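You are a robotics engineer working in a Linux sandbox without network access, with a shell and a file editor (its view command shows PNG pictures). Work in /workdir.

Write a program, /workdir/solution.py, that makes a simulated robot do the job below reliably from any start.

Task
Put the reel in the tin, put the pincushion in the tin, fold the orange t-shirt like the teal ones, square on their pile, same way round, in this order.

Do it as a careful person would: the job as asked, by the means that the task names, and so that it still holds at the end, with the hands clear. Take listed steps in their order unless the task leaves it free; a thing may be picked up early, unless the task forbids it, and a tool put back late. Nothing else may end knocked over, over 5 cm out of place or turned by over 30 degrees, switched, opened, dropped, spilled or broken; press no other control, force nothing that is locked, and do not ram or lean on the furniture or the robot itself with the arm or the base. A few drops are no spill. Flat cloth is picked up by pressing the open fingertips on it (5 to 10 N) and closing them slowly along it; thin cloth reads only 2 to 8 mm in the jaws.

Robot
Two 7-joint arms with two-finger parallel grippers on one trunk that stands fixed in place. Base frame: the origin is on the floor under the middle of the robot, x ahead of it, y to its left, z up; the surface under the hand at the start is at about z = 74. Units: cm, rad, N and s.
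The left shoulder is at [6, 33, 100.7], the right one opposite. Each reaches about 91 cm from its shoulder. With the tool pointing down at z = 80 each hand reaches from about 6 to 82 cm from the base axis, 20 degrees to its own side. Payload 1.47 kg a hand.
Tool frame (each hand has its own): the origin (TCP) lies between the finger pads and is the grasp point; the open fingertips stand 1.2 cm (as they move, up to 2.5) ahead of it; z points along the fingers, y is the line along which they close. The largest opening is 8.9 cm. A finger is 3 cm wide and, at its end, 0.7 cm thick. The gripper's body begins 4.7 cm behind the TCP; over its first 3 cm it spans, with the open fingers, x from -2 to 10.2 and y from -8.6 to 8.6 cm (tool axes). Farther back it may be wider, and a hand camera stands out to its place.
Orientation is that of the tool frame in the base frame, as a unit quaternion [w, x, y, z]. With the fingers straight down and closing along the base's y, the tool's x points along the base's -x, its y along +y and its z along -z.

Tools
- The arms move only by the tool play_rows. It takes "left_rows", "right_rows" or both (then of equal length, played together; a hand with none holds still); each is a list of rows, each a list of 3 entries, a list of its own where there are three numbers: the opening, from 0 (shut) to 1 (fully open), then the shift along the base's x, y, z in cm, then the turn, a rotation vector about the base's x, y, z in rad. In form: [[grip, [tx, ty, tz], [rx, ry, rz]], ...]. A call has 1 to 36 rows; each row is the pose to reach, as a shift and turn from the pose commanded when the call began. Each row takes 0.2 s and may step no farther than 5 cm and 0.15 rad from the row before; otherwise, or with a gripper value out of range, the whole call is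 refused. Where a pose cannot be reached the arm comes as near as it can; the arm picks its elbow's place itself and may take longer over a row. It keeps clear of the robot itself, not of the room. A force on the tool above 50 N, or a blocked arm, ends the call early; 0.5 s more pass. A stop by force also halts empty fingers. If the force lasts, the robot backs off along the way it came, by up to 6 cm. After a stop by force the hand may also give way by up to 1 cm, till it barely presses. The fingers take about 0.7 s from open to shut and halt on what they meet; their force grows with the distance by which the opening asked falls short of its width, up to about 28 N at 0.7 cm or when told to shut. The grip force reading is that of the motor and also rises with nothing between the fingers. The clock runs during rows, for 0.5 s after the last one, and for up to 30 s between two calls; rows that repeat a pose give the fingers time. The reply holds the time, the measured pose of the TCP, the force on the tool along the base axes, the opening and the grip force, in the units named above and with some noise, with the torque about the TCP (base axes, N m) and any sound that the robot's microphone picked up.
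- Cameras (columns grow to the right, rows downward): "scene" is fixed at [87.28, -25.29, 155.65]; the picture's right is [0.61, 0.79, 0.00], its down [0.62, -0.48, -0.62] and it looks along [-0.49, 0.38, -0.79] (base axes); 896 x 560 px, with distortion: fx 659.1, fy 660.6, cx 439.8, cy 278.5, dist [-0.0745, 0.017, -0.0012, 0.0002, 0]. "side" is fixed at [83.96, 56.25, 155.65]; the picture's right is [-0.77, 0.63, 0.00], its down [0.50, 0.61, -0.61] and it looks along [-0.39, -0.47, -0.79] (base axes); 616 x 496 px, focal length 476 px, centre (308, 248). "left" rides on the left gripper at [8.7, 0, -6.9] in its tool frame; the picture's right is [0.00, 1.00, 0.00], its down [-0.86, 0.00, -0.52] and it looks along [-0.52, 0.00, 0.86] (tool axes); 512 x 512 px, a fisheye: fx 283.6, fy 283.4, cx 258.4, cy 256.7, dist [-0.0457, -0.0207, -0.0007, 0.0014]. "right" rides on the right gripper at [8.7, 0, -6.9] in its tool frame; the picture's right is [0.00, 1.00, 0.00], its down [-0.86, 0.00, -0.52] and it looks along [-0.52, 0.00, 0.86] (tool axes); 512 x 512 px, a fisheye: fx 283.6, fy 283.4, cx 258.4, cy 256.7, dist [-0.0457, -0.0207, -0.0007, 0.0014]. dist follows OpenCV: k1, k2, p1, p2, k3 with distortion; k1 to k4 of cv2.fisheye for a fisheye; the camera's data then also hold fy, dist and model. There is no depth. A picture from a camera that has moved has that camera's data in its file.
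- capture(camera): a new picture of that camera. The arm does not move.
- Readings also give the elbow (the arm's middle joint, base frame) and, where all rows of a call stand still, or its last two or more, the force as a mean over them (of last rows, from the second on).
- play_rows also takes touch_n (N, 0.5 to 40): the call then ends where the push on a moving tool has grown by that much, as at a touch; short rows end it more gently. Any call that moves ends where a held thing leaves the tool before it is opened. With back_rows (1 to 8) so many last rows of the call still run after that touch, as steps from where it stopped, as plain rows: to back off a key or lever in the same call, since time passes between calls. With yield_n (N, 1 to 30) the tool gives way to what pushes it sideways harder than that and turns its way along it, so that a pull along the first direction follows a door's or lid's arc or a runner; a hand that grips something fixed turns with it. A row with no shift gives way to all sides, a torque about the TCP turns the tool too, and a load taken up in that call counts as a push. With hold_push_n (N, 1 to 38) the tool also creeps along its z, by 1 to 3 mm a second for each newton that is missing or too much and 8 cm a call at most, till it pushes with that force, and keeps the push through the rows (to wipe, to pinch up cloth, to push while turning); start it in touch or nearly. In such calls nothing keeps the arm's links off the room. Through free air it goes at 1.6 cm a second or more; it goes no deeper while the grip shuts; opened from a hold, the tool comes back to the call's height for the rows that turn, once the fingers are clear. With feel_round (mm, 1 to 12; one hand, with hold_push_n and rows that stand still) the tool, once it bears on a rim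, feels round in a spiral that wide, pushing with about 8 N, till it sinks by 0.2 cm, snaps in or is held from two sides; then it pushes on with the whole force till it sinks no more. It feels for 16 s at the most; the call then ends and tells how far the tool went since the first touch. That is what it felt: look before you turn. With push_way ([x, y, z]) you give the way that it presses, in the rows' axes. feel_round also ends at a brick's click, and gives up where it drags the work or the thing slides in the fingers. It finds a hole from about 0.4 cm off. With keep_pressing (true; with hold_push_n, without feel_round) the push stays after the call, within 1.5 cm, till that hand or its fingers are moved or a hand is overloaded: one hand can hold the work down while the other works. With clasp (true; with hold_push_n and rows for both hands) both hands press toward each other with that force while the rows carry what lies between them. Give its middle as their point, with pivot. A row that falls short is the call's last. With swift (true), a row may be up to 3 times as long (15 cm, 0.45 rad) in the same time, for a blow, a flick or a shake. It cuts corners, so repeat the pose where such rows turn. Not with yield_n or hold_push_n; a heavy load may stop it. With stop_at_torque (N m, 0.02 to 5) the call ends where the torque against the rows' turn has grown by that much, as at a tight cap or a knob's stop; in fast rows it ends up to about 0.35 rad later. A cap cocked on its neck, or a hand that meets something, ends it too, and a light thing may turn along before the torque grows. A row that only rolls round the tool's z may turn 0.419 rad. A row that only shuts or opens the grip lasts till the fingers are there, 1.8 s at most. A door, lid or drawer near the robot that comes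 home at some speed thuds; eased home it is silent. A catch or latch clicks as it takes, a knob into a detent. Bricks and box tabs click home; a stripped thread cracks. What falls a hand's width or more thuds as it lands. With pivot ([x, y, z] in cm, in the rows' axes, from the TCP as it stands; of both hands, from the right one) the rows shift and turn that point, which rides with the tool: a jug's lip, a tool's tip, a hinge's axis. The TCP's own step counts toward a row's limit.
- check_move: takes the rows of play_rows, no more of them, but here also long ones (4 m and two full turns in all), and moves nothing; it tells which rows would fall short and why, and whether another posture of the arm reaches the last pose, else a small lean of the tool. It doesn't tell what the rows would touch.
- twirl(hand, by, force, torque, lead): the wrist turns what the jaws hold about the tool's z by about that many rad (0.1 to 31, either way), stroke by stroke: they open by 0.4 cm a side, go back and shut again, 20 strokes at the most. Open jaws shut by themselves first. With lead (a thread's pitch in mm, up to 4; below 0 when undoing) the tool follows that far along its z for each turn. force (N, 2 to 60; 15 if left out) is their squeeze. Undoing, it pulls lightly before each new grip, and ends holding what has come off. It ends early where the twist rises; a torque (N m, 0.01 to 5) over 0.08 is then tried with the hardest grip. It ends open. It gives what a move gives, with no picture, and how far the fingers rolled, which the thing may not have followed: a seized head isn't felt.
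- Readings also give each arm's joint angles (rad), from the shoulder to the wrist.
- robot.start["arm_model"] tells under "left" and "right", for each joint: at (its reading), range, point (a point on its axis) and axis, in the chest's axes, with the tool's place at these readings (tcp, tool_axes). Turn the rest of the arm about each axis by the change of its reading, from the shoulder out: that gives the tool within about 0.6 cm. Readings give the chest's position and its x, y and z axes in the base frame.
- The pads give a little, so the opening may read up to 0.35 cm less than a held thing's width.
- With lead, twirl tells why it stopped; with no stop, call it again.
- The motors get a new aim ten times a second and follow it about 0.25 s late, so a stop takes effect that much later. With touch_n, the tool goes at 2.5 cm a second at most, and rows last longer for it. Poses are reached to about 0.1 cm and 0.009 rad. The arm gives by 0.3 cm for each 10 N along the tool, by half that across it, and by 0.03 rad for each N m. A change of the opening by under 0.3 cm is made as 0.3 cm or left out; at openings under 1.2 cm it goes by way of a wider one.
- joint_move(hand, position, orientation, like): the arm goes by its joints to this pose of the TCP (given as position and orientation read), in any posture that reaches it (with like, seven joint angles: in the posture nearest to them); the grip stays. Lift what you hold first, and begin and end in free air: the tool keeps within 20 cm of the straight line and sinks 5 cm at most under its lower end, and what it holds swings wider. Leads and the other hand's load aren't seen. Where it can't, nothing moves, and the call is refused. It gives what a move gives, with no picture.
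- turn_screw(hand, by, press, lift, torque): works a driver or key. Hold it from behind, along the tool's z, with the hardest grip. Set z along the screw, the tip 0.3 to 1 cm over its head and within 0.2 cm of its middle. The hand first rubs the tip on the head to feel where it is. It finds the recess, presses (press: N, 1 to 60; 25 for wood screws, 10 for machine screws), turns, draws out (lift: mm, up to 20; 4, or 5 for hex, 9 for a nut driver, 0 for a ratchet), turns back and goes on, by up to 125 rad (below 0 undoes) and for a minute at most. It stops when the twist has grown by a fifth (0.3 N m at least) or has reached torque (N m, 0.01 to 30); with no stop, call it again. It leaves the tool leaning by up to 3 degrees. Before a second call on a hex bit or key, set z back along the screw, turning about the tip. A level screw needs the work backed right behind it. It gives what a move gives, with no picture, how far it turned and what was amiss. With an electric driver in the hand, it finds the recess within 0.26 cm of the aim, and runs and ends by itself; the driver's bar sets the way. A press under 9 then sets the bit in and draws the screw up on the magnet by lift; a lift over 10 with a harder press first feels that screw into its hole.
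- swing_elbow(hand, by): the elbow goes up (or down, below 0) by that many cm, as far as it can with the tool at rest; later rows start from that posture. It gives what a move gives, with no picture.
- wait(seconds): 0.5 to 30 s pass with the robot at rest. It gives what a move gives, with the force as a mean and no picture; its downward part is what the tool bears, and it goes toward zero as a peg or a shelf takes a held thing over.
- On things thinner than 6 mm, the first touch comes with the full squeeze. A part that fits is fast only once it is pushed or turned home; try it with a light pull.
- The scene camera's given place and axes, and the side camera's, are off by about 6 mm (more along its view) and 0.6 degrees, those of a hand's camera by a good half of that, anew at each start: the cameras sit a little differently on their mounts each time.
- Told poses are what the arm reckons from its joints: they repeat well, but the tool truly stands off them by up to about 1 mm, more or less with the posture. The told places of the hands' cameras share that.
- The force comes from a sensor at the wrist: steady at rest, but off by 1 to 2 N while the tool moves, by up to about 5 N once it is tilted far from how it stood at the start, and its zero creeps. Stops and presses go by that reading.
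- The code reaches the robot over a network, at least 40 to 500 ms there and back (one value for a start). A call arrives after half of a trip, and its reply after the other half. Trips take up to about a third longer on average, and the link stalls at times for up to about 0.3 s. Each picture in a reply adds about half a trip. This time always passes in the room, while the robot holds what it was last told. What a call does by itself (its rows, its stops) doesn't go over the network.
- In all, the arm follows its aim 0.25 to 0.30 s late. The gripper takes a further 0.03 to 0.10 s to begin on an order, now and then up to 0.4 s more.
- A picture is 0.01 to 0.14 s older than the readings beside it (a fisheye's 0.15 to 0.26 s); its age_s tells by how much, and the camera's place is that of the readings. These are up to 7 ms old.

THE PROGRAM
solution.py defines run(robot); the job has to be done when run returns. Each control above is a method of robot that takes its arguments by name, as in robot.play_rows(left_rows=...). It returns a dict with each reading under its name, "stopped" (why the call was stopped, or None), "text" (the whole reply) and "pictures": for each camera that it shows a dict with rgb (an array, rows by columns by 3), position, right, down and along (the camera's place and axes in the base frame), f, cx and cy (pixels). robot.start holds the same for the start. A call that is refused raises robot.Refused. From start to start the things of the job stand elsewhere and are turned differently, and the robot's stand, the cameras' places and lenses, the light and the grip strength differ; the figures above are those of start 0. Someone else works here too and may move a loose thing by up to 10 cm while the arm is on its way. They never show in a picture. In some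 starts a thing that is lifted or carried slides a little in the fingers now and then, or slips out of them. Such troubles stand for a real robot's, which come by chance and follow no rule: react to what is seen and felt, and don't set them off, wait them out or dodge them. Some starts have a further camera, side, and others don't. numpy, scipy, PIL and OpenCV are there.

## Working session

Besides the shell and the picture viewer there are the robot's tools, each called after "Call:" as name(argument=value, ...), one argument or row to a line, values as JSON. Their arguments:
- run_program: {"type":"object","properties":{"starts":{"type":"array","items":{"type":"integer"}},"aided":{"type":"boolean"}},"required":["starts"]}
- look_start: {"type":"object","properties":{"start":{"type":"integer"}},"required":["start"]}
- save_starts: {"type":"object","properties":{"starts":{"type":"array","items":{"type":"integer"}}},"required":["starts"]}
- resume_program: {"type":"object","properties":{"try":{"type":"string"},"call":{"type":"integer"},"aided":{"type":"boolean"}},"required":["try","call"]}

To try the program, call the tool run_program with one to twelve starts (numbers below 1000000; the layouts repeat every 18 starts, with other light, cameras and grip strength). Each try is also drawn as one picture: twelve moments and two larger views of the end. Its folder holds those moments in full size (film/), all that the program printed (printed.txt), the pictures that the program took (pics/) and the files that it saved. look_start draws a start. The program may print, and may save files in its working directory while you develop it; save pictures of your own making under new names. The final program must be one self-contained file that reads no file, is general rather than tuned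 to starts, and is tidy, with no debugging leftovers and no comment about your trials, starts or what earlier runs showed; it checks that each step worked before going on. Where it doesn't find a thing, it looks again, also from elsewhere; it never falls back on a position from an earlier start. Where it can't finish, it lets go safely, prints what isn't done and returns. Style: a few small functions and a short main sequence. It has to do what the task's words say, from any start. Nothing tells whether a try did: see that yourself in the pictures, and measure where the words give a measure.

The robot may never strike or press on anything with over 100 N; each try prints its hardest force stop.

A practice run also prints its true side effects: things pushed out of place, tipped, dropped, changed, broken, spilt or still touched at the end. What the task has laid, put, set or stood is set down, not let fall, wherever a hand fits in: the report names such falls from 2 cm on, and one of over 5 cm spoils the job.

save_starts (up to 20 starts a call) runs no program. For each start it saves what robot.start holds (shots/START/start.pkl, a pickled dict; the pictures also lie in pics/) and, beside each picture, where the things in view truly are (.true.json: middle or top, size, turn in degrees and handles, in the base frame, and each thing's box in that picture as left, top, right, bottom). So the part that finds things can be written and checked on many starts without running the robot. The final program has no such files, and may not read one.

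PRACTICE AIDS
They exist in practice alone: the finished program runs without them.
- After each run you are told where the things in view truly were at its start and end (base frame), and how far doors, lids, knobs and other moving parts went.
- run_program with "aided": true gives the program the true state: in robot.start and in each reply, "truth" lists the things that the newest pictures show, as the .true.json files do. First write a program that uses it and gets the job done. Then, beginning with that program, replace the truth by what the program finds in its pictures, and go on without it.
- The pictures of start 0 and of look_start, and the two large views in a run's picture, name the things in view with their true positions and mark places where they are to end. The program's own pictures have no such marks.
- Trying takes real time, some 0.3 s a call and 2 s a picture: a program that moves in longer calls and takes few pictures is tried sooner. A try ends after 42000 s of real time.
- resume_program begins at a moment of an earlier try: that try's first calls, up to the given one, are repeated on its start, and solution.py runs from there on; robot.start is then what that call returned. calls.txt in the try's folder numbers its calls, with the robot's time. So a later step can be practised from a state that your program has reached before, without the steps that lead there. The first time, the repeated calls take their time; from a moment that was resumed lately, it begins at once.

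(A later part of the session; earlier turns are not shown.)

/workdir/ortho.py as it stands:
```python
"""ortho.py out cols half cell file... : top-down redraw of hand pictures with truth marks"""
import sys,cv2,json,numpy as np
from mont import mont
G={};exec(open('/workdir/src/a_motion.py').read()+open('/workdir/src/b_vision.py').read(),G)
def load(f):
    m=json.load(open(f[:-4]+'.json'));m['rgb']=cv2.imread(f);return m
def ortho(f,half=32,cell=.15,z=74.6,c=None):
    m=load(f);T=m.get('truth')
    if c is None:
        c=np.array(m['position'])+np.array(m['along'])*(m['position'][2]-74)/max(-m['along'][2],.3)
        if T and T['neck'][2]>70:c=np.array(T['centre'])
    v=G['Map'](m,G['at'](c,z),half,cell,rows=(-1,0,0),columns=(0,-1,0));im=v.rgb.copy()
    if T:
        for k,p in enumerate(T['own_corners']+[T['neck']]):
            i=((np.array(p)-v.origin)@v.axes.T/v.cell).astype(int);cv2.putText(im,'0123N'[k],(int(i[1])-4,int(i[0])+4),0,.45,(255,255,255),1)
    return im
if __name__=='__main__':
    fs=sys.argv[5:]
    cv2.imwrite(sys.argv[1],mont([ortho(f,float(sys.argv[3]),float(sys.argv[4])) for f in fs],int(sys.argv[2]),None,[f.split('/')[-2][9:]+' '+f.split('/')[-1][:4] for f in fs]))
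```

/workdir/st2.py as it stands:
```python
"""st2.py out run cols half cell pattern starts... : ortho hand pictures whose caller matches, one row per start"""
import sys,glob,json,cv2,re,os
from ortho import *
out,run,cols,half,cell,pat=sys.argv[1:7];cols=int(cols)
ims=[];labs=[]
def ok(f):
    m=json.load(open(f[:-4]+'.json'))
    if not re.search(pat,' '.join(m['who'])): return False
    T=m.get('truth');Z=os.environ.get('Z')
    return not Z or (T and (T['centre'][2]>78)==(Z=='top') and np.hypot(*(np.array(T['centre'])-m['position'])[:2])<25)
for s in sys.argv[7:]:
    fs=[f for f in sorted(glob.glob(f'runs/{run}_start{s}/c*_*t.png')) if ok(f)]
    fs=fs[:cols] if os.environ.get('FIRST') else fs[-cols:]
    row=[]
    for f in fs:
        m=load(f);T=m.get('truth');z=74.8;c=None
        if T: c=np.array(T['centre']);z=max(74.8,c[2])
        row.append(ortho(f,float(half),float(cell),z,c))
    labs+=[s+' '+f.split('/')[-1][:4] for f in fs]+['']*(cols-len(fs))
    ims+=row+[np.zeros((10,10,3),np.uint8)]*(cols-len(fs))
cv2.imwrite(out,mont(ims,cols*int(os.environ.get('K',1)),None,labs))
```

Call:
run_program(
  starts=[18,19,23,24,25,27,33,34,21,29,20,22],
  aided=true,
)

```text
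start 18: the program ran to its end; ended at 344 s after 176 calls; force stops 0; side effects: none; picture: runs/017_start18/film.png
truly, at the start (base frame, cm): reel middle [50.7, 7.6, 75.5], turned -60.0 degrees; mending tin top [57.6, 35.3, 74.4], turned -57.0 degrees; pincushion middle [48.1, -13.1, 75.6], turned 76.0 degrees; orange t-shirt middle [64.8, -6.5, 76.6], its own corners (two of the hem, then the upper outer ends) [[66.3, -7.7, 74.1], [64.6, -1.2, 74.1], [63.5, 2.9, 74.5], [69.1, -15.4, 74.1]], the middle of its top edge [67.9, 4.5, 74.1], 24% lying open; tin middle [57.6, 35.3, 75.7], turned -57.0 degrees
truly, at the end (base frame, cm): reel middle [55.1, 34.0, 75.9], turned 124.0 degrees; mending tin top [57.7, 35.3, 74.4], turned -57.0 degrees; pincushion middle [60.2, 37.3, 76.0], turned 157.0 degrees; orange t-shirt middle [76.9, -37.6, 79.3], its own corners (two of the hem, then the upper outer ends) [[82.8, -30.8, 79.2], [83.2, -34.9, 79.0], [80.8, -37.2, 79.0], [82.9, -38.8, 80.2]], the middle of its top edge [86.1, -30.7, 78.6], 28% lying open

start 19: the program ran to its end; ended at 380 s after 177 calls; force stops 0; side effects: none; picture: runs/017_start19/film.png
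truly, at the start (base frame, cm): reel middle [49.8, 26.4, 75.5], turned -36.0 degrees; mending tin top [59.5, 43.6, 74.4], turned -48.0 degrees; pincushion middle [53.9, -17.9, 75.6], turned 157.0 degrees; orange t-shirt middle [59.5, 6.0, 76.6], its own corners (two of the hem, then the upper outer ends) [[61.1, 4.9, 74.1], [59.1, 11.3, 74.1], [57.8, 15.3, 74.5], [64.3, -2.7, 74.1]], the middle of its top edge [62.2, 17.2, 74.1], 23% lying open; tin middle [59.5, 43.6, 75.7], turned -48.0 degrees
truly, at the end (base frame, cm): reel middle [57.2, 41.9, 75.9], turned 132.0 degrees; mending tin top [59.6, 43.6, 74.4], turned -48.0 degrees; pincushion middle [61.9, 46.0, 76.0], turned -114.0 degrees; orange t-shirt middle [75.6, -33.7, 79.4], its own corners (two of the hem, then the upper outer ends) [[82.2, -28.0, 79.0], [83.6, -31.6, 79.4], [80.4, -38.1, 79.9], [78.4, -32.6, 80.0]], the middle of its top edge [85.8, -28.7, 78.2], 29% lying open

start 23: the program ran to its end; ended at 364 s after 196 calls; force stops 0; side effects: none; picture: runs/017_start23/film.png
truly, at the start (base frame, cm): reel middle [56.3, 12.7, 75.5], turned 171.0 degrees; mending tin top [69.9, 34.1, 74.4], turned -158.0 degrees; pincushion middle [60.6, -5.0, 75.6], turned 107.0 degrees; orange t-shirt middle [75.4, 12.3, 76.6], its own corners (two of the hem, then the upper outer ends) [[77.3, 12.4, 74.1], [71.9, 16.3, 74.1], [68.4, 18.8, 74.5], [84.4, 8.2, 74.1]], the middle of its top edge [70.8, 22.9, 74.1], 24% lying open; tin middle [69.9, 34.1, 75.7], turned -158.0 degrees
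truly, at the end (base frame, cm): reel middle [71.1, 41.1, 75.9], turned -158.0 degrees; mending tin top [70.0, 43.7, 74.4], turned -158.0 degrees; pincushion middle [69.1, 46.5, 76.0], turned 74.0 degrees; orange t-shirt middle [79.9, -21.6, 79.3], its own corners (two of the hem, then the upper outer ends) [[85.6, -15.6, 79.0], [86.5, -19.7, 78.8], [79.1, -29.0, 76.5], [82.7, -22.4, 79.9]], the middle of its top edge [91.9, -21.5, 77.3], 29% lying open
Not done: fold the shirt onto the pile (the pile did not slide to its place).

start 24: the program ran to its end; ended at 338 s after 191 calls; force stops 0; side effects: none; picture: runs/017_start24/film.png
truly, at the start (base frame, cm): reel middle [56.4, 30.9, 75.5], turned 159.0 degrees; mending tin top [53.6, 16.2, 74.4], turned -92.0 degrees; pincushion middle [60.6, -36.5, 75.6], turned -68.0 degrees; orange t-shirt middle [68.4, -8.5, 76.6], its own corners (two of the hem, then the upper outer ends) [[70.0, -9.5, 74.1], [67.8, -3.2, 74.1], [66.5, 0.8, 74.5], [73.3, -17.1, 74.1]], the middle of its top edge [70.8, 2.7, 74.1], 24% lying open; tin middle [53.6, 16.2, 75.7], turned -92.0 degrees
truly, at the end (base frame, cm): reel middle [49.9, 17.8, 75.9], turned 97.0 degrees; mending tin top [53.6, 16.7, 74.4], turned -92.0 degrees; pincushion middle [56.9, 16.3, 76.0], turned -58.0 degrees; orange t-shirt middle [75.9, -35.4, 79.3], its own corners (two of the hem, then the upper outer ends) [[84.7, -25.4, 75.2], [83.3, -41.9, 79.0], [79.7, -35.3, 78.6], [76.8, -30.9, 78.9]], the middle of its top edge [87.6, -36.1, 78.3], 31% lying open
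Not done: fold the shirt onto the pile (the shirt does not lie square on the pile).

start 25: the program ran to its end; ended at 432 s after 193 calls; force stops 0; side effects: none; picture: runs/017_start25/film.png
truly, at the start (base frame, cm): reel middle [51.0, 28.7, 75.5], turned 43.0 degrees; mending tin top [54.7, 47.5, 74.4], turned -63.0 degrees; pincushion middle [48.4, -28.3, 75.6], turned -25.0 degrees; orange t-shirt middle [62.7, 9.2, 76.6], its own corners (two of the hem, then the upper outer ends) [[64.4, 8.4, 74.1], [61.3, 14.3, 74.1], [59.2, 18.0, 74.5], [68.9, 1.5, 74.1]], the middle of its top edge [63.2, 20.7, 74.1], 24% lying open; folded teal t-shirt middle [69.1, -16.2, 77.1], turned -110.0 degrees; folded teal t-shirt middle [69.6, -16.9, 75.0], turned -113.0 degrees; tin middle [54.7, 47.5, 75.7], turned -63.0 degrees
truly, at the end (base frame, cm): reel middle [52.7, 47.5, 75.9], turned 113.0 degrees; mending tin top [54.7, 47.5, 74.4], turned -63.0 degrees; pincushion middle [57.2, 49.7, 76.0], turned 59.0 degrees; orange t-shirt middle [67.1, -16.8, 79.5], its own corners (two of the hem, then the upper outer ends) [[76.3, -17.2, 79.1], [71.8, -23.3, 79.2], [61.1, -24.5, 79.3], [72.9, -16.2, 79.6]], the middle of its top edge [76.7, -21.7, 78.3], 30% lying open

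start 27: the program ran to its end; ended at 404 s after 199 calls; force stops 0; side effects: none; picture: runs/017_start27/film.png
truly, at the start (base frame, cm): reel middle [56.4, 5.2, 75.5], turned -156.0 degrees; mending tin top [76.8, 24.8, 74.4], turned -76.0 degrees; pincushion middle [50.7, -24.4, 75.6], turned -67.0 degrees; orange t-shirt middle [69.3, -17.7, 76.6], its own corners (two of the hem, then the upper outer ends) [[71.1, -18.0, 74.1], [66.8, -12.9, 74.1], [64.0, -9.7, 74.5], [77.1, -23.8, 74.1]], the middle of its top edge [67.3, -6.3, 74.1], 24% lying open; folded teal t-shirt middle [64.1, -42.3, 77.1], turned -66.0 degrees; folded teal t-shirt middle [65.4, -42.7, 75.0], turned -68.0 degrees
truly, at the end (base frame, cm): reel middle [74.0, 24.6, 75.9], turned 104.0 degrees; mending tin top [76.8, 24.8, 74.4], turned -76.0 degrees; pincushion middle [79.7, 25.6, 76.0], turned 0.0 degrees; orange t-shirt middle [61.9, -41.9, 79.3], its own corners (two of the hem, then the upper outer ends) [[63.8, -27.0, 76.5], [70.8, -43.5, 79.0], [66.4, -38.2, 78.7], [54.8, -33.8, 77.4]], the middle of its top edge [72.3, -36.3, 78.4], 32% lying open
Not done: fold the shirt onto the pile (the shirt does not lie square on the pile).

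start 33: the program ran to its end; ended at 362 s after 203 calls; force stops 0; side effects: none; picture: runs/017_start33/film.png
truly, at the start (base frame, cm): reel middle [53.4, 16.7, 75.5], turned 144.0 degrees; mending tin top [75.9, 35.5, 74.4], turned -151.0 degrees; pincushion middle [66.6, -7.8, 75.6], turned 86.0 degrees; orange t-shirt middle [76.3, 7.3, 76.6], its own corners (two of the hem, then the upper outer ends) [[78.0, 6.4, 74.1], [75.4, 12.6, 74.1], [73.7, 16.5, 74.5], [81.8, -0.9, 74.1]], the middle of its top edge [77.9, 18.7, 74.1], 24% lying open; folded teal t-shirt middle [66.5, -26.9, 77.1], turned -56.0 degrees; folded teal t-shirt middle [67.6, -27.3, 75.0], turned -59.0 degrees
truly, at the end (base frame, cm): reel middle [75.1, 38.9, 75.9], turned -149.0 degrees; mending tin top [76.2, 36.4, 74.4], turned -151.0 degrees; pincushion middle [77.8, 34.4, 76.0], turned 61.0 degrees; orange t-shirt middle [64.7, -27.5, 79.5], its own corners (two of the hem, then the upper outer ends) [[69.2, -23.2, 78.9], [70.8, -26.9, 79.0], [71.9, -31.6, 79.9], [67.7, -26.9, 79.8]], the middle of its top edge [75.1, -21.4, 78.6], 30% lying open

start 34: the program ran to its end; ended at 391 s after 205 calls; force stops 0; side effects: none; picture: runs/017_start34/film.png
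truly, at the start (base frame, cm): reel middle [55.1, 12.6, 75.5], turned -108.0 degrees; mending tin top [65.4, 29.3, 74.4], turned -125.0 degrees; pincushion middle [56.0, -23.0, 75.6], turned 177.0 degrees; orange t-shirt middle [70.6, -17.8, 76.6], its own corners (two of the hem, then the upper outer ends) [[72.5, -18.0, 74.1], [67.7, -13.3, 74.1], [64.7, -10.3, 74.5], [78.9, -23.2, 74.1]], the middle of its top edge [67.7, -6.6, 74.1], 24% lying open; tin middle [65.4, 29.3, 75.7], turned -125.0 degrees
truly, at the end (base frame, cm): reel middle [63.2, 31.4, 75.9], turned 56.0 degrees; mending tin top [65.5, 29.3, 74.4], turned -125.0 degrees; pincushion middle [67.9, 28.1, 76.0], turned -169.0 degrees; orange t-shirt middle [77.2, -39.3, 79.1], its own corners (two of the hem, then the upper outer ends) [[77.9, -27.4, 78.3], [81.0, -42.4, 78.8], [82.3, -45.4, 78.3], [79.4, -25.9, 79.5]], the middle of its top edge [86.5, -44.5, 74.7], 31% lying open
Not done: fold the shirt onto the pile (the pile did not slide to its place).

start 21: the program ran to its end; ended at 401 s after 199 calls; force stops 0; side effects: none; picture: runs/017_start21/film.png
truly, at the start (base frame, cm): reel middle [61.2, 46.0, 75.5], turned -117.0 degrees; mending tin top [64.0, 59.9, 74.4], turned 62.0 degrees; pincushion middle [48.2, 16.1, 75.6], turned -102.0 degrees; orange t-shirt middle [70.2, 22.0, 76.6], its own corners (two of the hem, then the upper outer ends) [[71.7, 20.8, 74.1], [70.4, 27.4, 74.1], [69.6, 31.5, 74.5], [73.9, 12.9, 74.1]], the middle of its top edge [74.1, 32.9, 74.1], 24% lying open; folded teal t-shirt middle [73.3, -0.4, 77.1], turned -70.0 degrees; tin middle [64.0, 59.9, 75.7], turned 62.0 degrees; folded teal t-shirt middle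 [74.6, -0.5, 75.0], turned -73.0 degrees
truly, at the end (base frame, cm): reel middle [61.9, 61.8, 75.9], turned 62.0 degrees; mending tin top [64.0, 59.9, 74.4], turned 62.0 degrees; pincushion middle [66.6, 58.5, 76.0], turned -108.0 degrees; orange t-shirt middle [72.5, -0.9, 79.4], its own corners (two of the hem, then the upper outer ends) [[79.7, 4.9, 79.3], [82.4, -1.5, 78.7], [74.1, -10.4, 78.6], [77.0, -1.7, 79.1]], the middle of its top edge [82.6, 3.5, 78.3], 29% lying open

start 29: the program ran to its end; ended at 400 s after 207 calls; force stops 0; side effects: none; picture: runs/017_start29/film.png
truly, at the start (base frame, cm): reel middle [60.6, -30.7, 75.5], turned 53.0 degrees; mending tin top [71.3, -22.1, 74.4], turned 60.0 degrees; pincushion middle [30.5, -47.6, 75.6], turned -128.0 degrees; orange t-shirt middle [55.5, -46.8, 76.6], its own corners (two of the hem, then the upper outer ends) [[56.1, -48.5, 74.1], [58.3, -42.2, 74.1], [59.7, -38.2, 74.5], [54.1, -56.5, 74.1]], the middle of its top edge [64.3, -39.4, 74.1], 24% lying open; folded teal t-shirt middle [37.5, -73.2, 77.1], turned -143.0 degrees; folded teal t-shirt middle [37.1, -74.8, 75.0], turned -146.0 degrees; tin middle [71.3, -22.1, 75.7], turned 60.0 degrees
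truly, at the end (base frame, cm): reel middle [69.8, -18.6, 75.9], turned 61.0 degrees; mending tin top [71.8, -21.4, 74.4], turned 61.0 degrees; pincushion middle [74.9, -22.4, 76.0], turned -131.0 degrees; orange t-shirt middle [37.2, -71.9, 79.4], its own corners (two of the hem, then the upper outer ends) [[43.1, -76.4, 79.1], [36.7, -82.4, 78.7], [38.3, -74.9, 79.4], [42.5, -72.1, 79.6]], the middle of its top edge [44.5, -80.1, 78.3], 28% lying open

start 20: the program ran to its end; ended at 402 s after 203 calls; force stops 0; side effects: none; picture: runs/017_start20/film.png
truly, at the start (base frame, cm): reel middle [61.8, -15.5, 75.5], turned -164.0 degrees; mending tin top [76.4, -19.0, 74.4], turned 63.0 degrees; pincushion middle [43.1, -32.5, 75.6], turned 130.0 degrees; orange t-shirt middle [60.2, -41.2, 76.6], its own corners (two of the hem, then the upper outer ends) [[60.9, -43.0, 74.1], [62.6, -36.5, 74.1], [63.7, -32.4, 74.5], [59.7, -51.1, 74.1]], the middle of its top edge [68.3, -33.0, 74.1], 24% lying open; folded teal t-shirt middle [43.5, -75.6, 77.1], turned -165.0 degrees; folded teal t-shirt middle [43.1, -76.3, 75.0], turned -168.0 degrees; tin middle [76.4, -19.0, 75.7], turned 63.0 degrees
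truly, at the end (base frame, cm): reel middle [73.9, -15.5, 75.9], turned -104.0 degrees; mending tin top [76.7, -18.0, 74.4], turned 64.0 degrees; pincushion middle [79.7, -19.0, 76.0], turned 107.0 degrees; orange t-shirt middle [44.1, -73.6, 79.4], its own corners (two of the hem, then the upper outer ends) [[49.6, -78.4, 79.1], [45.0, -79.3, 79.1], [44.7, -81.3, 78.3], [43.8, -80.5, 80.3]], the middle of its top edge [48.7, -82.9, 78.3], 29% lying open

start 22: the program ran to its end; ended at 475 s after 250 calls; force stops 0; side effects: order pile was pushed out of place; picture: runs/017_start22/film.png
truly, at the start (base frame, cm): reel middle [71.8, -35.7, 75.5], turned 11.0 degrees; mending tin top [74.6, -16.7, 74.4], turned -87.0 degrees; pincushion middle [41.1, -47.3, 75.6], turned 77.0 degrees; orange t-shirt middle [57.5, -54.3, 76.6], its own corners (two of the hem, then the upper outer ends) [[58.1, -56.2, 74.1], [60.6, -50.0, 74.1], [62.1, -46.0, 74.5], [55.6, -64.1, 74.1]], the middle of its top edge [66.7, -47.4, 74.1], 24% lying open; tin middle [74.6, -16.7, 75.7], turned -87.0 degrees
truly, at the end (base frame, cm): reel middle [72.4, -16.2, 75.9], turned -87.0 degrees; mending tin top [75.0, -15.7, 74.4], turned -87.0 degrees; pincushion middle [77.7, -15.4, 76.0], turned 103.0 degrees; orange t-shirt middle [46.7, -80.3, 76.1], its own corners (two of the hem, then the upper outer ends) [[42.9, -66.6, 74.7], [54.7, -77.0, 76.2], [53.7, -77.6, 75.9], [46.4, -78.5, 77.9]], the middle of its top edge [56.4, -76.0, 75.5], 23% lying open; folded teal t-shirt middle [45.0, -45.8, 77.1], turned -71.0 degrees
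Not done: see that the reel and the pincushion are still in the tin (time).
```

```bash
cd /workdir; mkdir -p old/src017; cp src/* old/src017/; ALL="18 19 23 24 25 27 33 34 21 29 20 22"; python3 - <<'E'
import subprocess,cv2,numpy as np,os
A="18 19 23 24 25 27 33 34 21 29 20 22".split()
def st(o,env,*a): subprocess.run(['python3','st2.py',o,'017',*a,*A],env={**os.environ,**env})
st('view/a.png',dict(FIRST='1',K='6'),'1','18','.12','see_bundle')
st('view/b.png',dict(FIRST='1',K='6',Z='top'),'1','18','.12','see_bundle')
a,b=cv2.imread('view/a.png'),cv2.imread('view/b.png');w=min(a.shape[1],b.shape[1]);cv2.imwrite('view/a.png',np.vstack([a[:,:w],b[:,:w]]))
E
for s in $ALL; do echo "=== $s"; grep '^M var\|^M  stage\|^M across\|^M misfit' runs/017_start$s/log.txt | cut -c3-150; done
```

```text
=== 18
var 0 (0, 0, 2, 18, 3.4, 0.8, 2.5)
 stage 0 [-43.1,0.0] [[-3.9,2.7],[-5.2,-1.0],[-32.8,-0.5],[-36.2,-5.0],[-44.6,-0.7]] z78.1 [0.2,-0.1]
 stage 1 [-21.6,0.0] [[-3.9,2.6],[-5.2,-1.0],[-16.7,-5.2],[-21.9,-4.8],[-23.3,-0.7]] z93.2 [0.1,-0.4]
 stage 2 [-9.5,0.0] [[-3.9,2.6],[-5.1,-1.0],[-9.2,-2.6],[-12.7,-5.0],[-11.1,-0.7]] z87.8 [-0.1,-0.7]
 stage 3 [0.0,0.0] [[-0.6,1.9],[-2.1,-0.2],[-5.6,-2.3],[-5.9,-4.8],[-1.5,-0.5]] z78.8 [0.3,-0.5]
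across 14.6 (s0.3 d28.8 a4)
 stage 4 [[-0.7,2.0],[-2.1,-0.2],[-5.6,-2.3],[-6.0,-4.9],[3.0,0.4]] z78.3
misfit 2.1 [-0.3,-2.1] [1.4,-0.5]
=== 19
var 17 (0, 0, 2, 18, 3.4, 0.8, 2.5)
 stage 0 [-42.0,0.0] [[-5.0,0.2],[-3.7,0.2],[-33.2,-0.3],[-34.5,-4.4],[-42.8,-0.2]] z78.4 [0.0,-0.1]
 stage 1 [-21.0,0.0] [[-5.0,0.2],[-3.7,0.1],[-17.8,-6.6],[-20.1,-0.8],[-21.7,-0.3]] z93.1 [-0.2,-0.5]
 stage 2 [-9.2,-0.0] [[-5.0,0.2],[-3.7,0.1],[-12.0,-4.2],[-15.0,0.4],[-10.1,-0.3]] z87.5 [-0.1,-0.2]
 stage 3 [0.0,0.0] [[-1.5,-0.3],[-0.3,-0.6],[-8.2,-4.1],[-10.2,1.2],[-0.9,-0.3]] z78.8 [0.5,-0.1]
across 15.0 (s-0.7 d28.4 a-1)
 stage 4 [[-1.6,-0.4],[-0.3,-0.7],[-8.4,-4.1],[-10.4,1.1],[3.1,-1.4]] z78.4
misfit 1.4 [0.4,-1.4] [0.6,1.3]
=== 23
var 17 (0, 0, 2, 18, 3.4, 0.8, 2.5)
 stage 0 [-41.8,0.0] [[-4.3,4.3],[-6.0,-0.5],[-34.8,-5.3],[-34.5,-2.3],[-42.4,-1.0]] z78.0 [0.6,-0.3]
 stage 1 [-20.9,-0.0] [[-4.3,4.3],[-6.0,-0.5],[-21.5,-7.0],[-17.6,-2.2],[-21.4,-1.0]] z93.1 [0.2,-0.4]
 stage 2 [-9.2,0.0] [[-4.3,4.3],[-5.7,-0.7],[-17.2,-8.5],[-10.3,-2.0],[-9.7,-1.0]] z87.8 [0.2,-0.3]
 stage 3 [0.0,0.0] [[-1.1,3.5],[-2.5,-1.2],[-13.9,-8.3],[-6.4,-1.5],[-0.7,-1.0]] z78.8 [0.5,-0.4]
across 22.0 (s10.1 d21.8 a1)
 stage 4 [[-1.2,3.5],[-2.5,-1.3],[-14.0,-8.2],[-6.5,-1.5],[3.1,-1.6]] z78.3
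misfit 1.5 [-0.3,-1.5] [0.4,0.3]
=== 24
var 3 (1.5, 0, 2, 20.5, 4.2, 1.2, 2.5)
 stage 0 [-42.3,-0.0] [[-3.9,11.8],[-3.8,-6.2],[-34.6,5.6],[-35.1,-3.5],[-42.7,1.4]] z77.7 [-0.1,0.2]
 stage 1 [-21.2,-0.0] [[-3.6,11.8],[-3.8,-6.2],[-14.3,-1.4],[-17.6,2.2],[-21.4,1.3]] z95.5 [0.0,-0.1]
 stage 2 [-9.3,0.0] [[-3.6,11.8],[-3.8,-6.2],[-9.7,-1.1],[-16.9,3.2],[-9.6,1.3]] z89.6 [0.0,0.4]
 stage 3 [0.0,0.0] [[-0.5,11.5],[-2.1,-6.7],[-7.7,-1.1],[-13.2,3.3],[-0.4,1.3]] z79.6 [-0.1,1.0]
across 16.1 (s-3.3 d29.1 a7)
 stage 4 [[-0.5,11.5],[-2.1,-6.8],[-7.7,-1.1],[-13.1,3.3],[2.9,1.0]] z79.5
misfit 3.2 [-1.1,-1.6] [0.1,3.2]
=== 25
var 0 (0, 0, 2, 18, 3.4, 0.8, 2.5)
 stage 0 [-43.2,0.0] [[-5.0,0.9],[-7.5,0.5],[-34.8,3.2],[-36.4,-1.8],[-43.6,-2.2]] z78.7 [0.0,0.3]
 stage 1 [-21.6,0.0] [[-5.0,0.9],[-7.4,0.5],[-18.7,-7.9],[-21.4,-0.8],[-21.8,-2.3]] z94.1 [0.1,0.1]
 stage 2 [-9.5,-0.0] [[-5.0,0.8],[-7.5,0.3],[-17.1,-8.2],[-10.7,-0.7],[-9.7,-2.2]] z88.5 [0.1,0.2]
 stage 3 [0.0,0.0] [[-1.5,-0.2],[-4.4,-0.7],[-15.0,-7.6],[-6.9,-1.0],[-0.7,-2.4]] z79.7 [-0.2,0.0]
across 14.8 (s3.1 d28.2 a-1)
 stage 4 [[-1.7,-0.3],[-4.4,-0.8],[-15.1,-7.5],[-6.9,-1.0],[2.0,-3.0]] z79.6
misfit 2.6 [-1.2,-2.6] [-0.4,1.3]
=== 27
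var 16 (0, 0, 0.5, 22.5, 3.4, 0.8, 2.5)
across 13.5 None
 stage 0 [-43.3,-0.0] [[-3.7,11.1],[-4.8,-6.3],[-36.8,4.1],[-34.5,-4.6],[-44.5,0.4]] z78.0 [-0.3,0.3]
 stage 1 [-21.6,-0.0] [[-3.7,11.2],[-4.8,-6.3],[-20.1,0.7],[-24.1,9.8],[-22.7,0.5]] z97.5 [0.0,0.3]
 stage 2 [-9.5,-0.0] [[-3.7,11.2],[-4.8,-6.3],[-8.5,1.2],[-16.1,9.7],[-10.6,0.5]] z89.9 [-0.5,0.4]
 stage 3 [0.0,0.0] [[-2.7,12.0],[-2.2,-5.9],[-5.9,1.8],[-15.1,8.8],[-1.2,0.4]] z79.9 [0.2,0.6]
across 14.1 (s-3.9 d30.0 a8)
 stage 4 [[-2.7,12.0],[-2.3,-5.9],[-5.9,1.8],[-15.1,8.8],[2.8,1.0]] z79.9
misfit 4.7 [-1.0,-2.8] [0.6,-4.7]
=== 33
var 0 (0, 0, 2, 18, 3.4, 0.8, 2.5)
across 22.0 None
 stage 0 [-42.1,-0.0] [[-5.9,3.0],[-6.4,-1.0],[-34.3,2.5],[-34.5,-1.5],[-43.1,-0.2]] z78.1 [-0.1,0.3]
 stage 1 [-21.1,0.0] [[-5.9,3.0],[-6.4,-1.0],[-18.4,-7.5],[-18.8,-1.6],[-21.9,-0.1]] z93.5 [-0.2,0.0]
 stage 2 [-9.3,-0.0] [[-5.9,3.0],[-6.4,-1.0],[-12.9,-6.8],[-11.9,-0.9],[-10.1,-0.0]] z87.9 [-0.1,0.0]
 stage 3 [0.0,0.0] [[-2.3,2.0],[-3.3,-1.0],[-9.5,-6.6],[-7.2,-0.3],[-0.8,-0.1]] z79.3 [-0.1,-0.3]
across 21.1 (s9.2 d21.6 a-2)
 stage 4 [[-2.4,2.0],[-3.3,-1.1],[-9.5,-6.7],[-7.3,-0.3],[4.6,-1.4]] z79.0
misfit 1.7 [-1.7,-1.2] [0.5,0.4]
=== 34
var 6 (0, 1.5, 0.5, 20.5, 4.2, 0.6, 4)
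 stage 0 [-42.8,-0.0] [[-8.4,12.0],[-5.4,-3.4],[-38.4,-6.1],[-38.7,-2.4],[-43.4,1.2]] z78.8 [0.1,-0.1]
 stage 1 [-21.4,-0.0] [[-8.2,12.1],[-5.3,-3.7],[-19.6,-9.0],[-15.9,11.9],[-22.0,1.2]] z96.0 [0.0,-0.4]
 stage 2 [-9.4,-0.0] [[-8.2,12.1],[-5.3,-3.6],[-7.9,-7.1],[-8.9,11.3],[-10.1,1.2]] z90.1 [-0.3,-0.1]
 stage 3 [0.0,0.0] [[-6.8,12.4],[-3.8,-2.7],[-5.4,-7.8],[-7.2,10.5],[-0.7,1.2]] z80.2 [0.0,0.2]
across 15.4 (s-1.4 d29.2 a2)
 stage 4 [[-6.8,12.4],[-3.9,-2.6],[-5.5,-7.7],[-7.2,10.5],[0.4,0.7]] z78.9
misfit 2.2 [-1.3,-0.7] [0.1,2.2]
=== 21
var 14 (0, 0, 2, 18, 3.4, 0.8, 2.5)
 stage 0 [-42.6,-0.0] [[-3.9,3.6],[-4.4,0.3],[-36.7,5.1],[-35.3,-4.2],[-43.4,0.5]] z77.6 [-0.2,0.2]
 stage 1 [-21.3,0.0] [[-3.9,3.6],[-4.4,0.3],[-16.8,-7.6],[-21.4,-3.3],[-22.0,0.7]] z92.9 [-0.5,0.1]
 stage 2 [-9.4,-0.0] [[-3.9,3.6],[-4.4,0.3],[-15.5,-7.7],[-14.9,-3.2],[-10.1,0.7]] z87.4 [-0.4,0.1]
 stage 3 [0.0,0.0] [[-1.2,3.6],[-1.4,0.5],[-11.4,-8.1],[-9.8,-3.0],[-0.7,0.6]] z79.1 [-0.1,0.1]
across 20.5 (s13.3 d23.1 a2)
 stage 4 [[-1.2,3.6],[-1.5,0.4],[-11.4,-8.1],[-10.0,-3.0],[2.1,-0.1]] z77.9
misfit 1.6 [-0.0,-1.4] [0.1,1.6]
=== 29
var 11 (0, 1.5, 2, 18, 3.4, 0.8, 2.5)
 stage 0 [-41.5,0.0] [[-3.6,1.2],[-2.9,-8.9],[-33.7,0.9],[-34.2,2.7],[-42.6,-0.2]] z77.9 [0.5,0.2]
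 stage 1 [-20.7,-0.0] [[-3.6,1.2],[-2.9,-8.9],[-15.0,-3.7],[-18.8,6.5],[-22.0,-0.4]] z93.3 [0.1,-0.2]
 stage 2 [-9.1,0.0] [[-3.6,1.2],[-2.9,-8.9],[-8.6,-3.6],[-8.5,5.0],[-10.3,-0.4]] z87.7 [0.2,0.0]
 stage 3 [0.0,0.0] [[-1.7,1.3],[-0.9,-8.7],[-6.4,-2.9],[-5.5,4.1],[-1.2,-0.5]] z78.8 [0.3,0.2]
across 22.0 (s17.3 d22.2 a75)
 stage 4 [[-1.8,1.4],[-1.0,-8.7],[-6.5,-3.0],[-5.7,4.0],[2.9,-0.0]] z78.1
misfit 1.2 [-0.5,-1.2] [0.4,0.9]
=== 20
var 4 (0, 0, 0.5, 18, 4.2, 1.2, 4)
 stage 0 [-42.6,0.0] [[-4.5,2.9],[-6.8,-1.6],[-37.0,-1.6],[-36.4,-4.8],[-43.6,0.8]] z78.2 [0.2,-0.5]
 stage 1 [-21.3,0.0] [[-4.5,2.9],[-6.8,-1.6],[-17.3,-5.6],[-20.8,-4.6],[-22.6,0.7]] z93.6 [0.1,-1.0]
 stage 2 [-9.4,-0.0] [[-4.5,2.9],[-6.8,-1.6],[-5.9,-4.1],[-10.7,-4.7],[-10.7,0.7]] z88.8 [0.3,-1.0]
 stage 3 [0.0,0.0] [[-1.9,2.6],[-3.3,-0.8],[-1.0,-3.2],[-4.9,-4.9],[-1.1,0.6]] z80.0 [0.2,-0.7]
across 22.0 (s20.7 d21.8 a76)
 stage 4 [[-1.9,2.7],[-3.3,-0.6],[-1.0,-3.3],[-5.1,-4.9],[4.4,0.8]] z78.0
misfit 1.4 [-1.4,-0.3] [0.7,0.6]
=== 22
var 11 (0, 1.5, 2, 18, 3.4, 0.8, 2.5)
 stage 0 [-42.5,0.0] [[-3.0,-0.4],[-4.8,-6.2],[-35.7,-4.9],[-34.5,1.3],[-43.2,2.3]] z77.8 [1.2,-0.2]
 stage 1 [-21.3,0.0] [[-3.0,-0.4],[-4.8,-6.2],[-17.4,-7.2],[-23.0,4.1],[-21.9,2.1]] z93.1 [1.2,-0.3]
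 stage 2 [-9.4,-0.0] [[-3.0,-0.4],[-4.8,-6.2],[-9.4,-4.5],[-22.2,4.3],[-9.8,2.1]] z87.4 [1.2,-0.3]
 stage 3 [0.0,0.0] [[-0.4,-0.3],[-2.3,-6.3],[-5.5,-4.3],[-17.7,2.9],[-0.3,1.9]] z80.0 [1.3,-0.1]
across 22.0 (s22.6 d17.7 a77)
 stage 4 [[-0.7,-0.3],[-2.7,-6.4],[-5.8,-4.3],[-18.2,3.0],[0.5,1.9]] z79.5
misfit 0.6 [-0.2,-0.4] [-0.6,-0.1]
```

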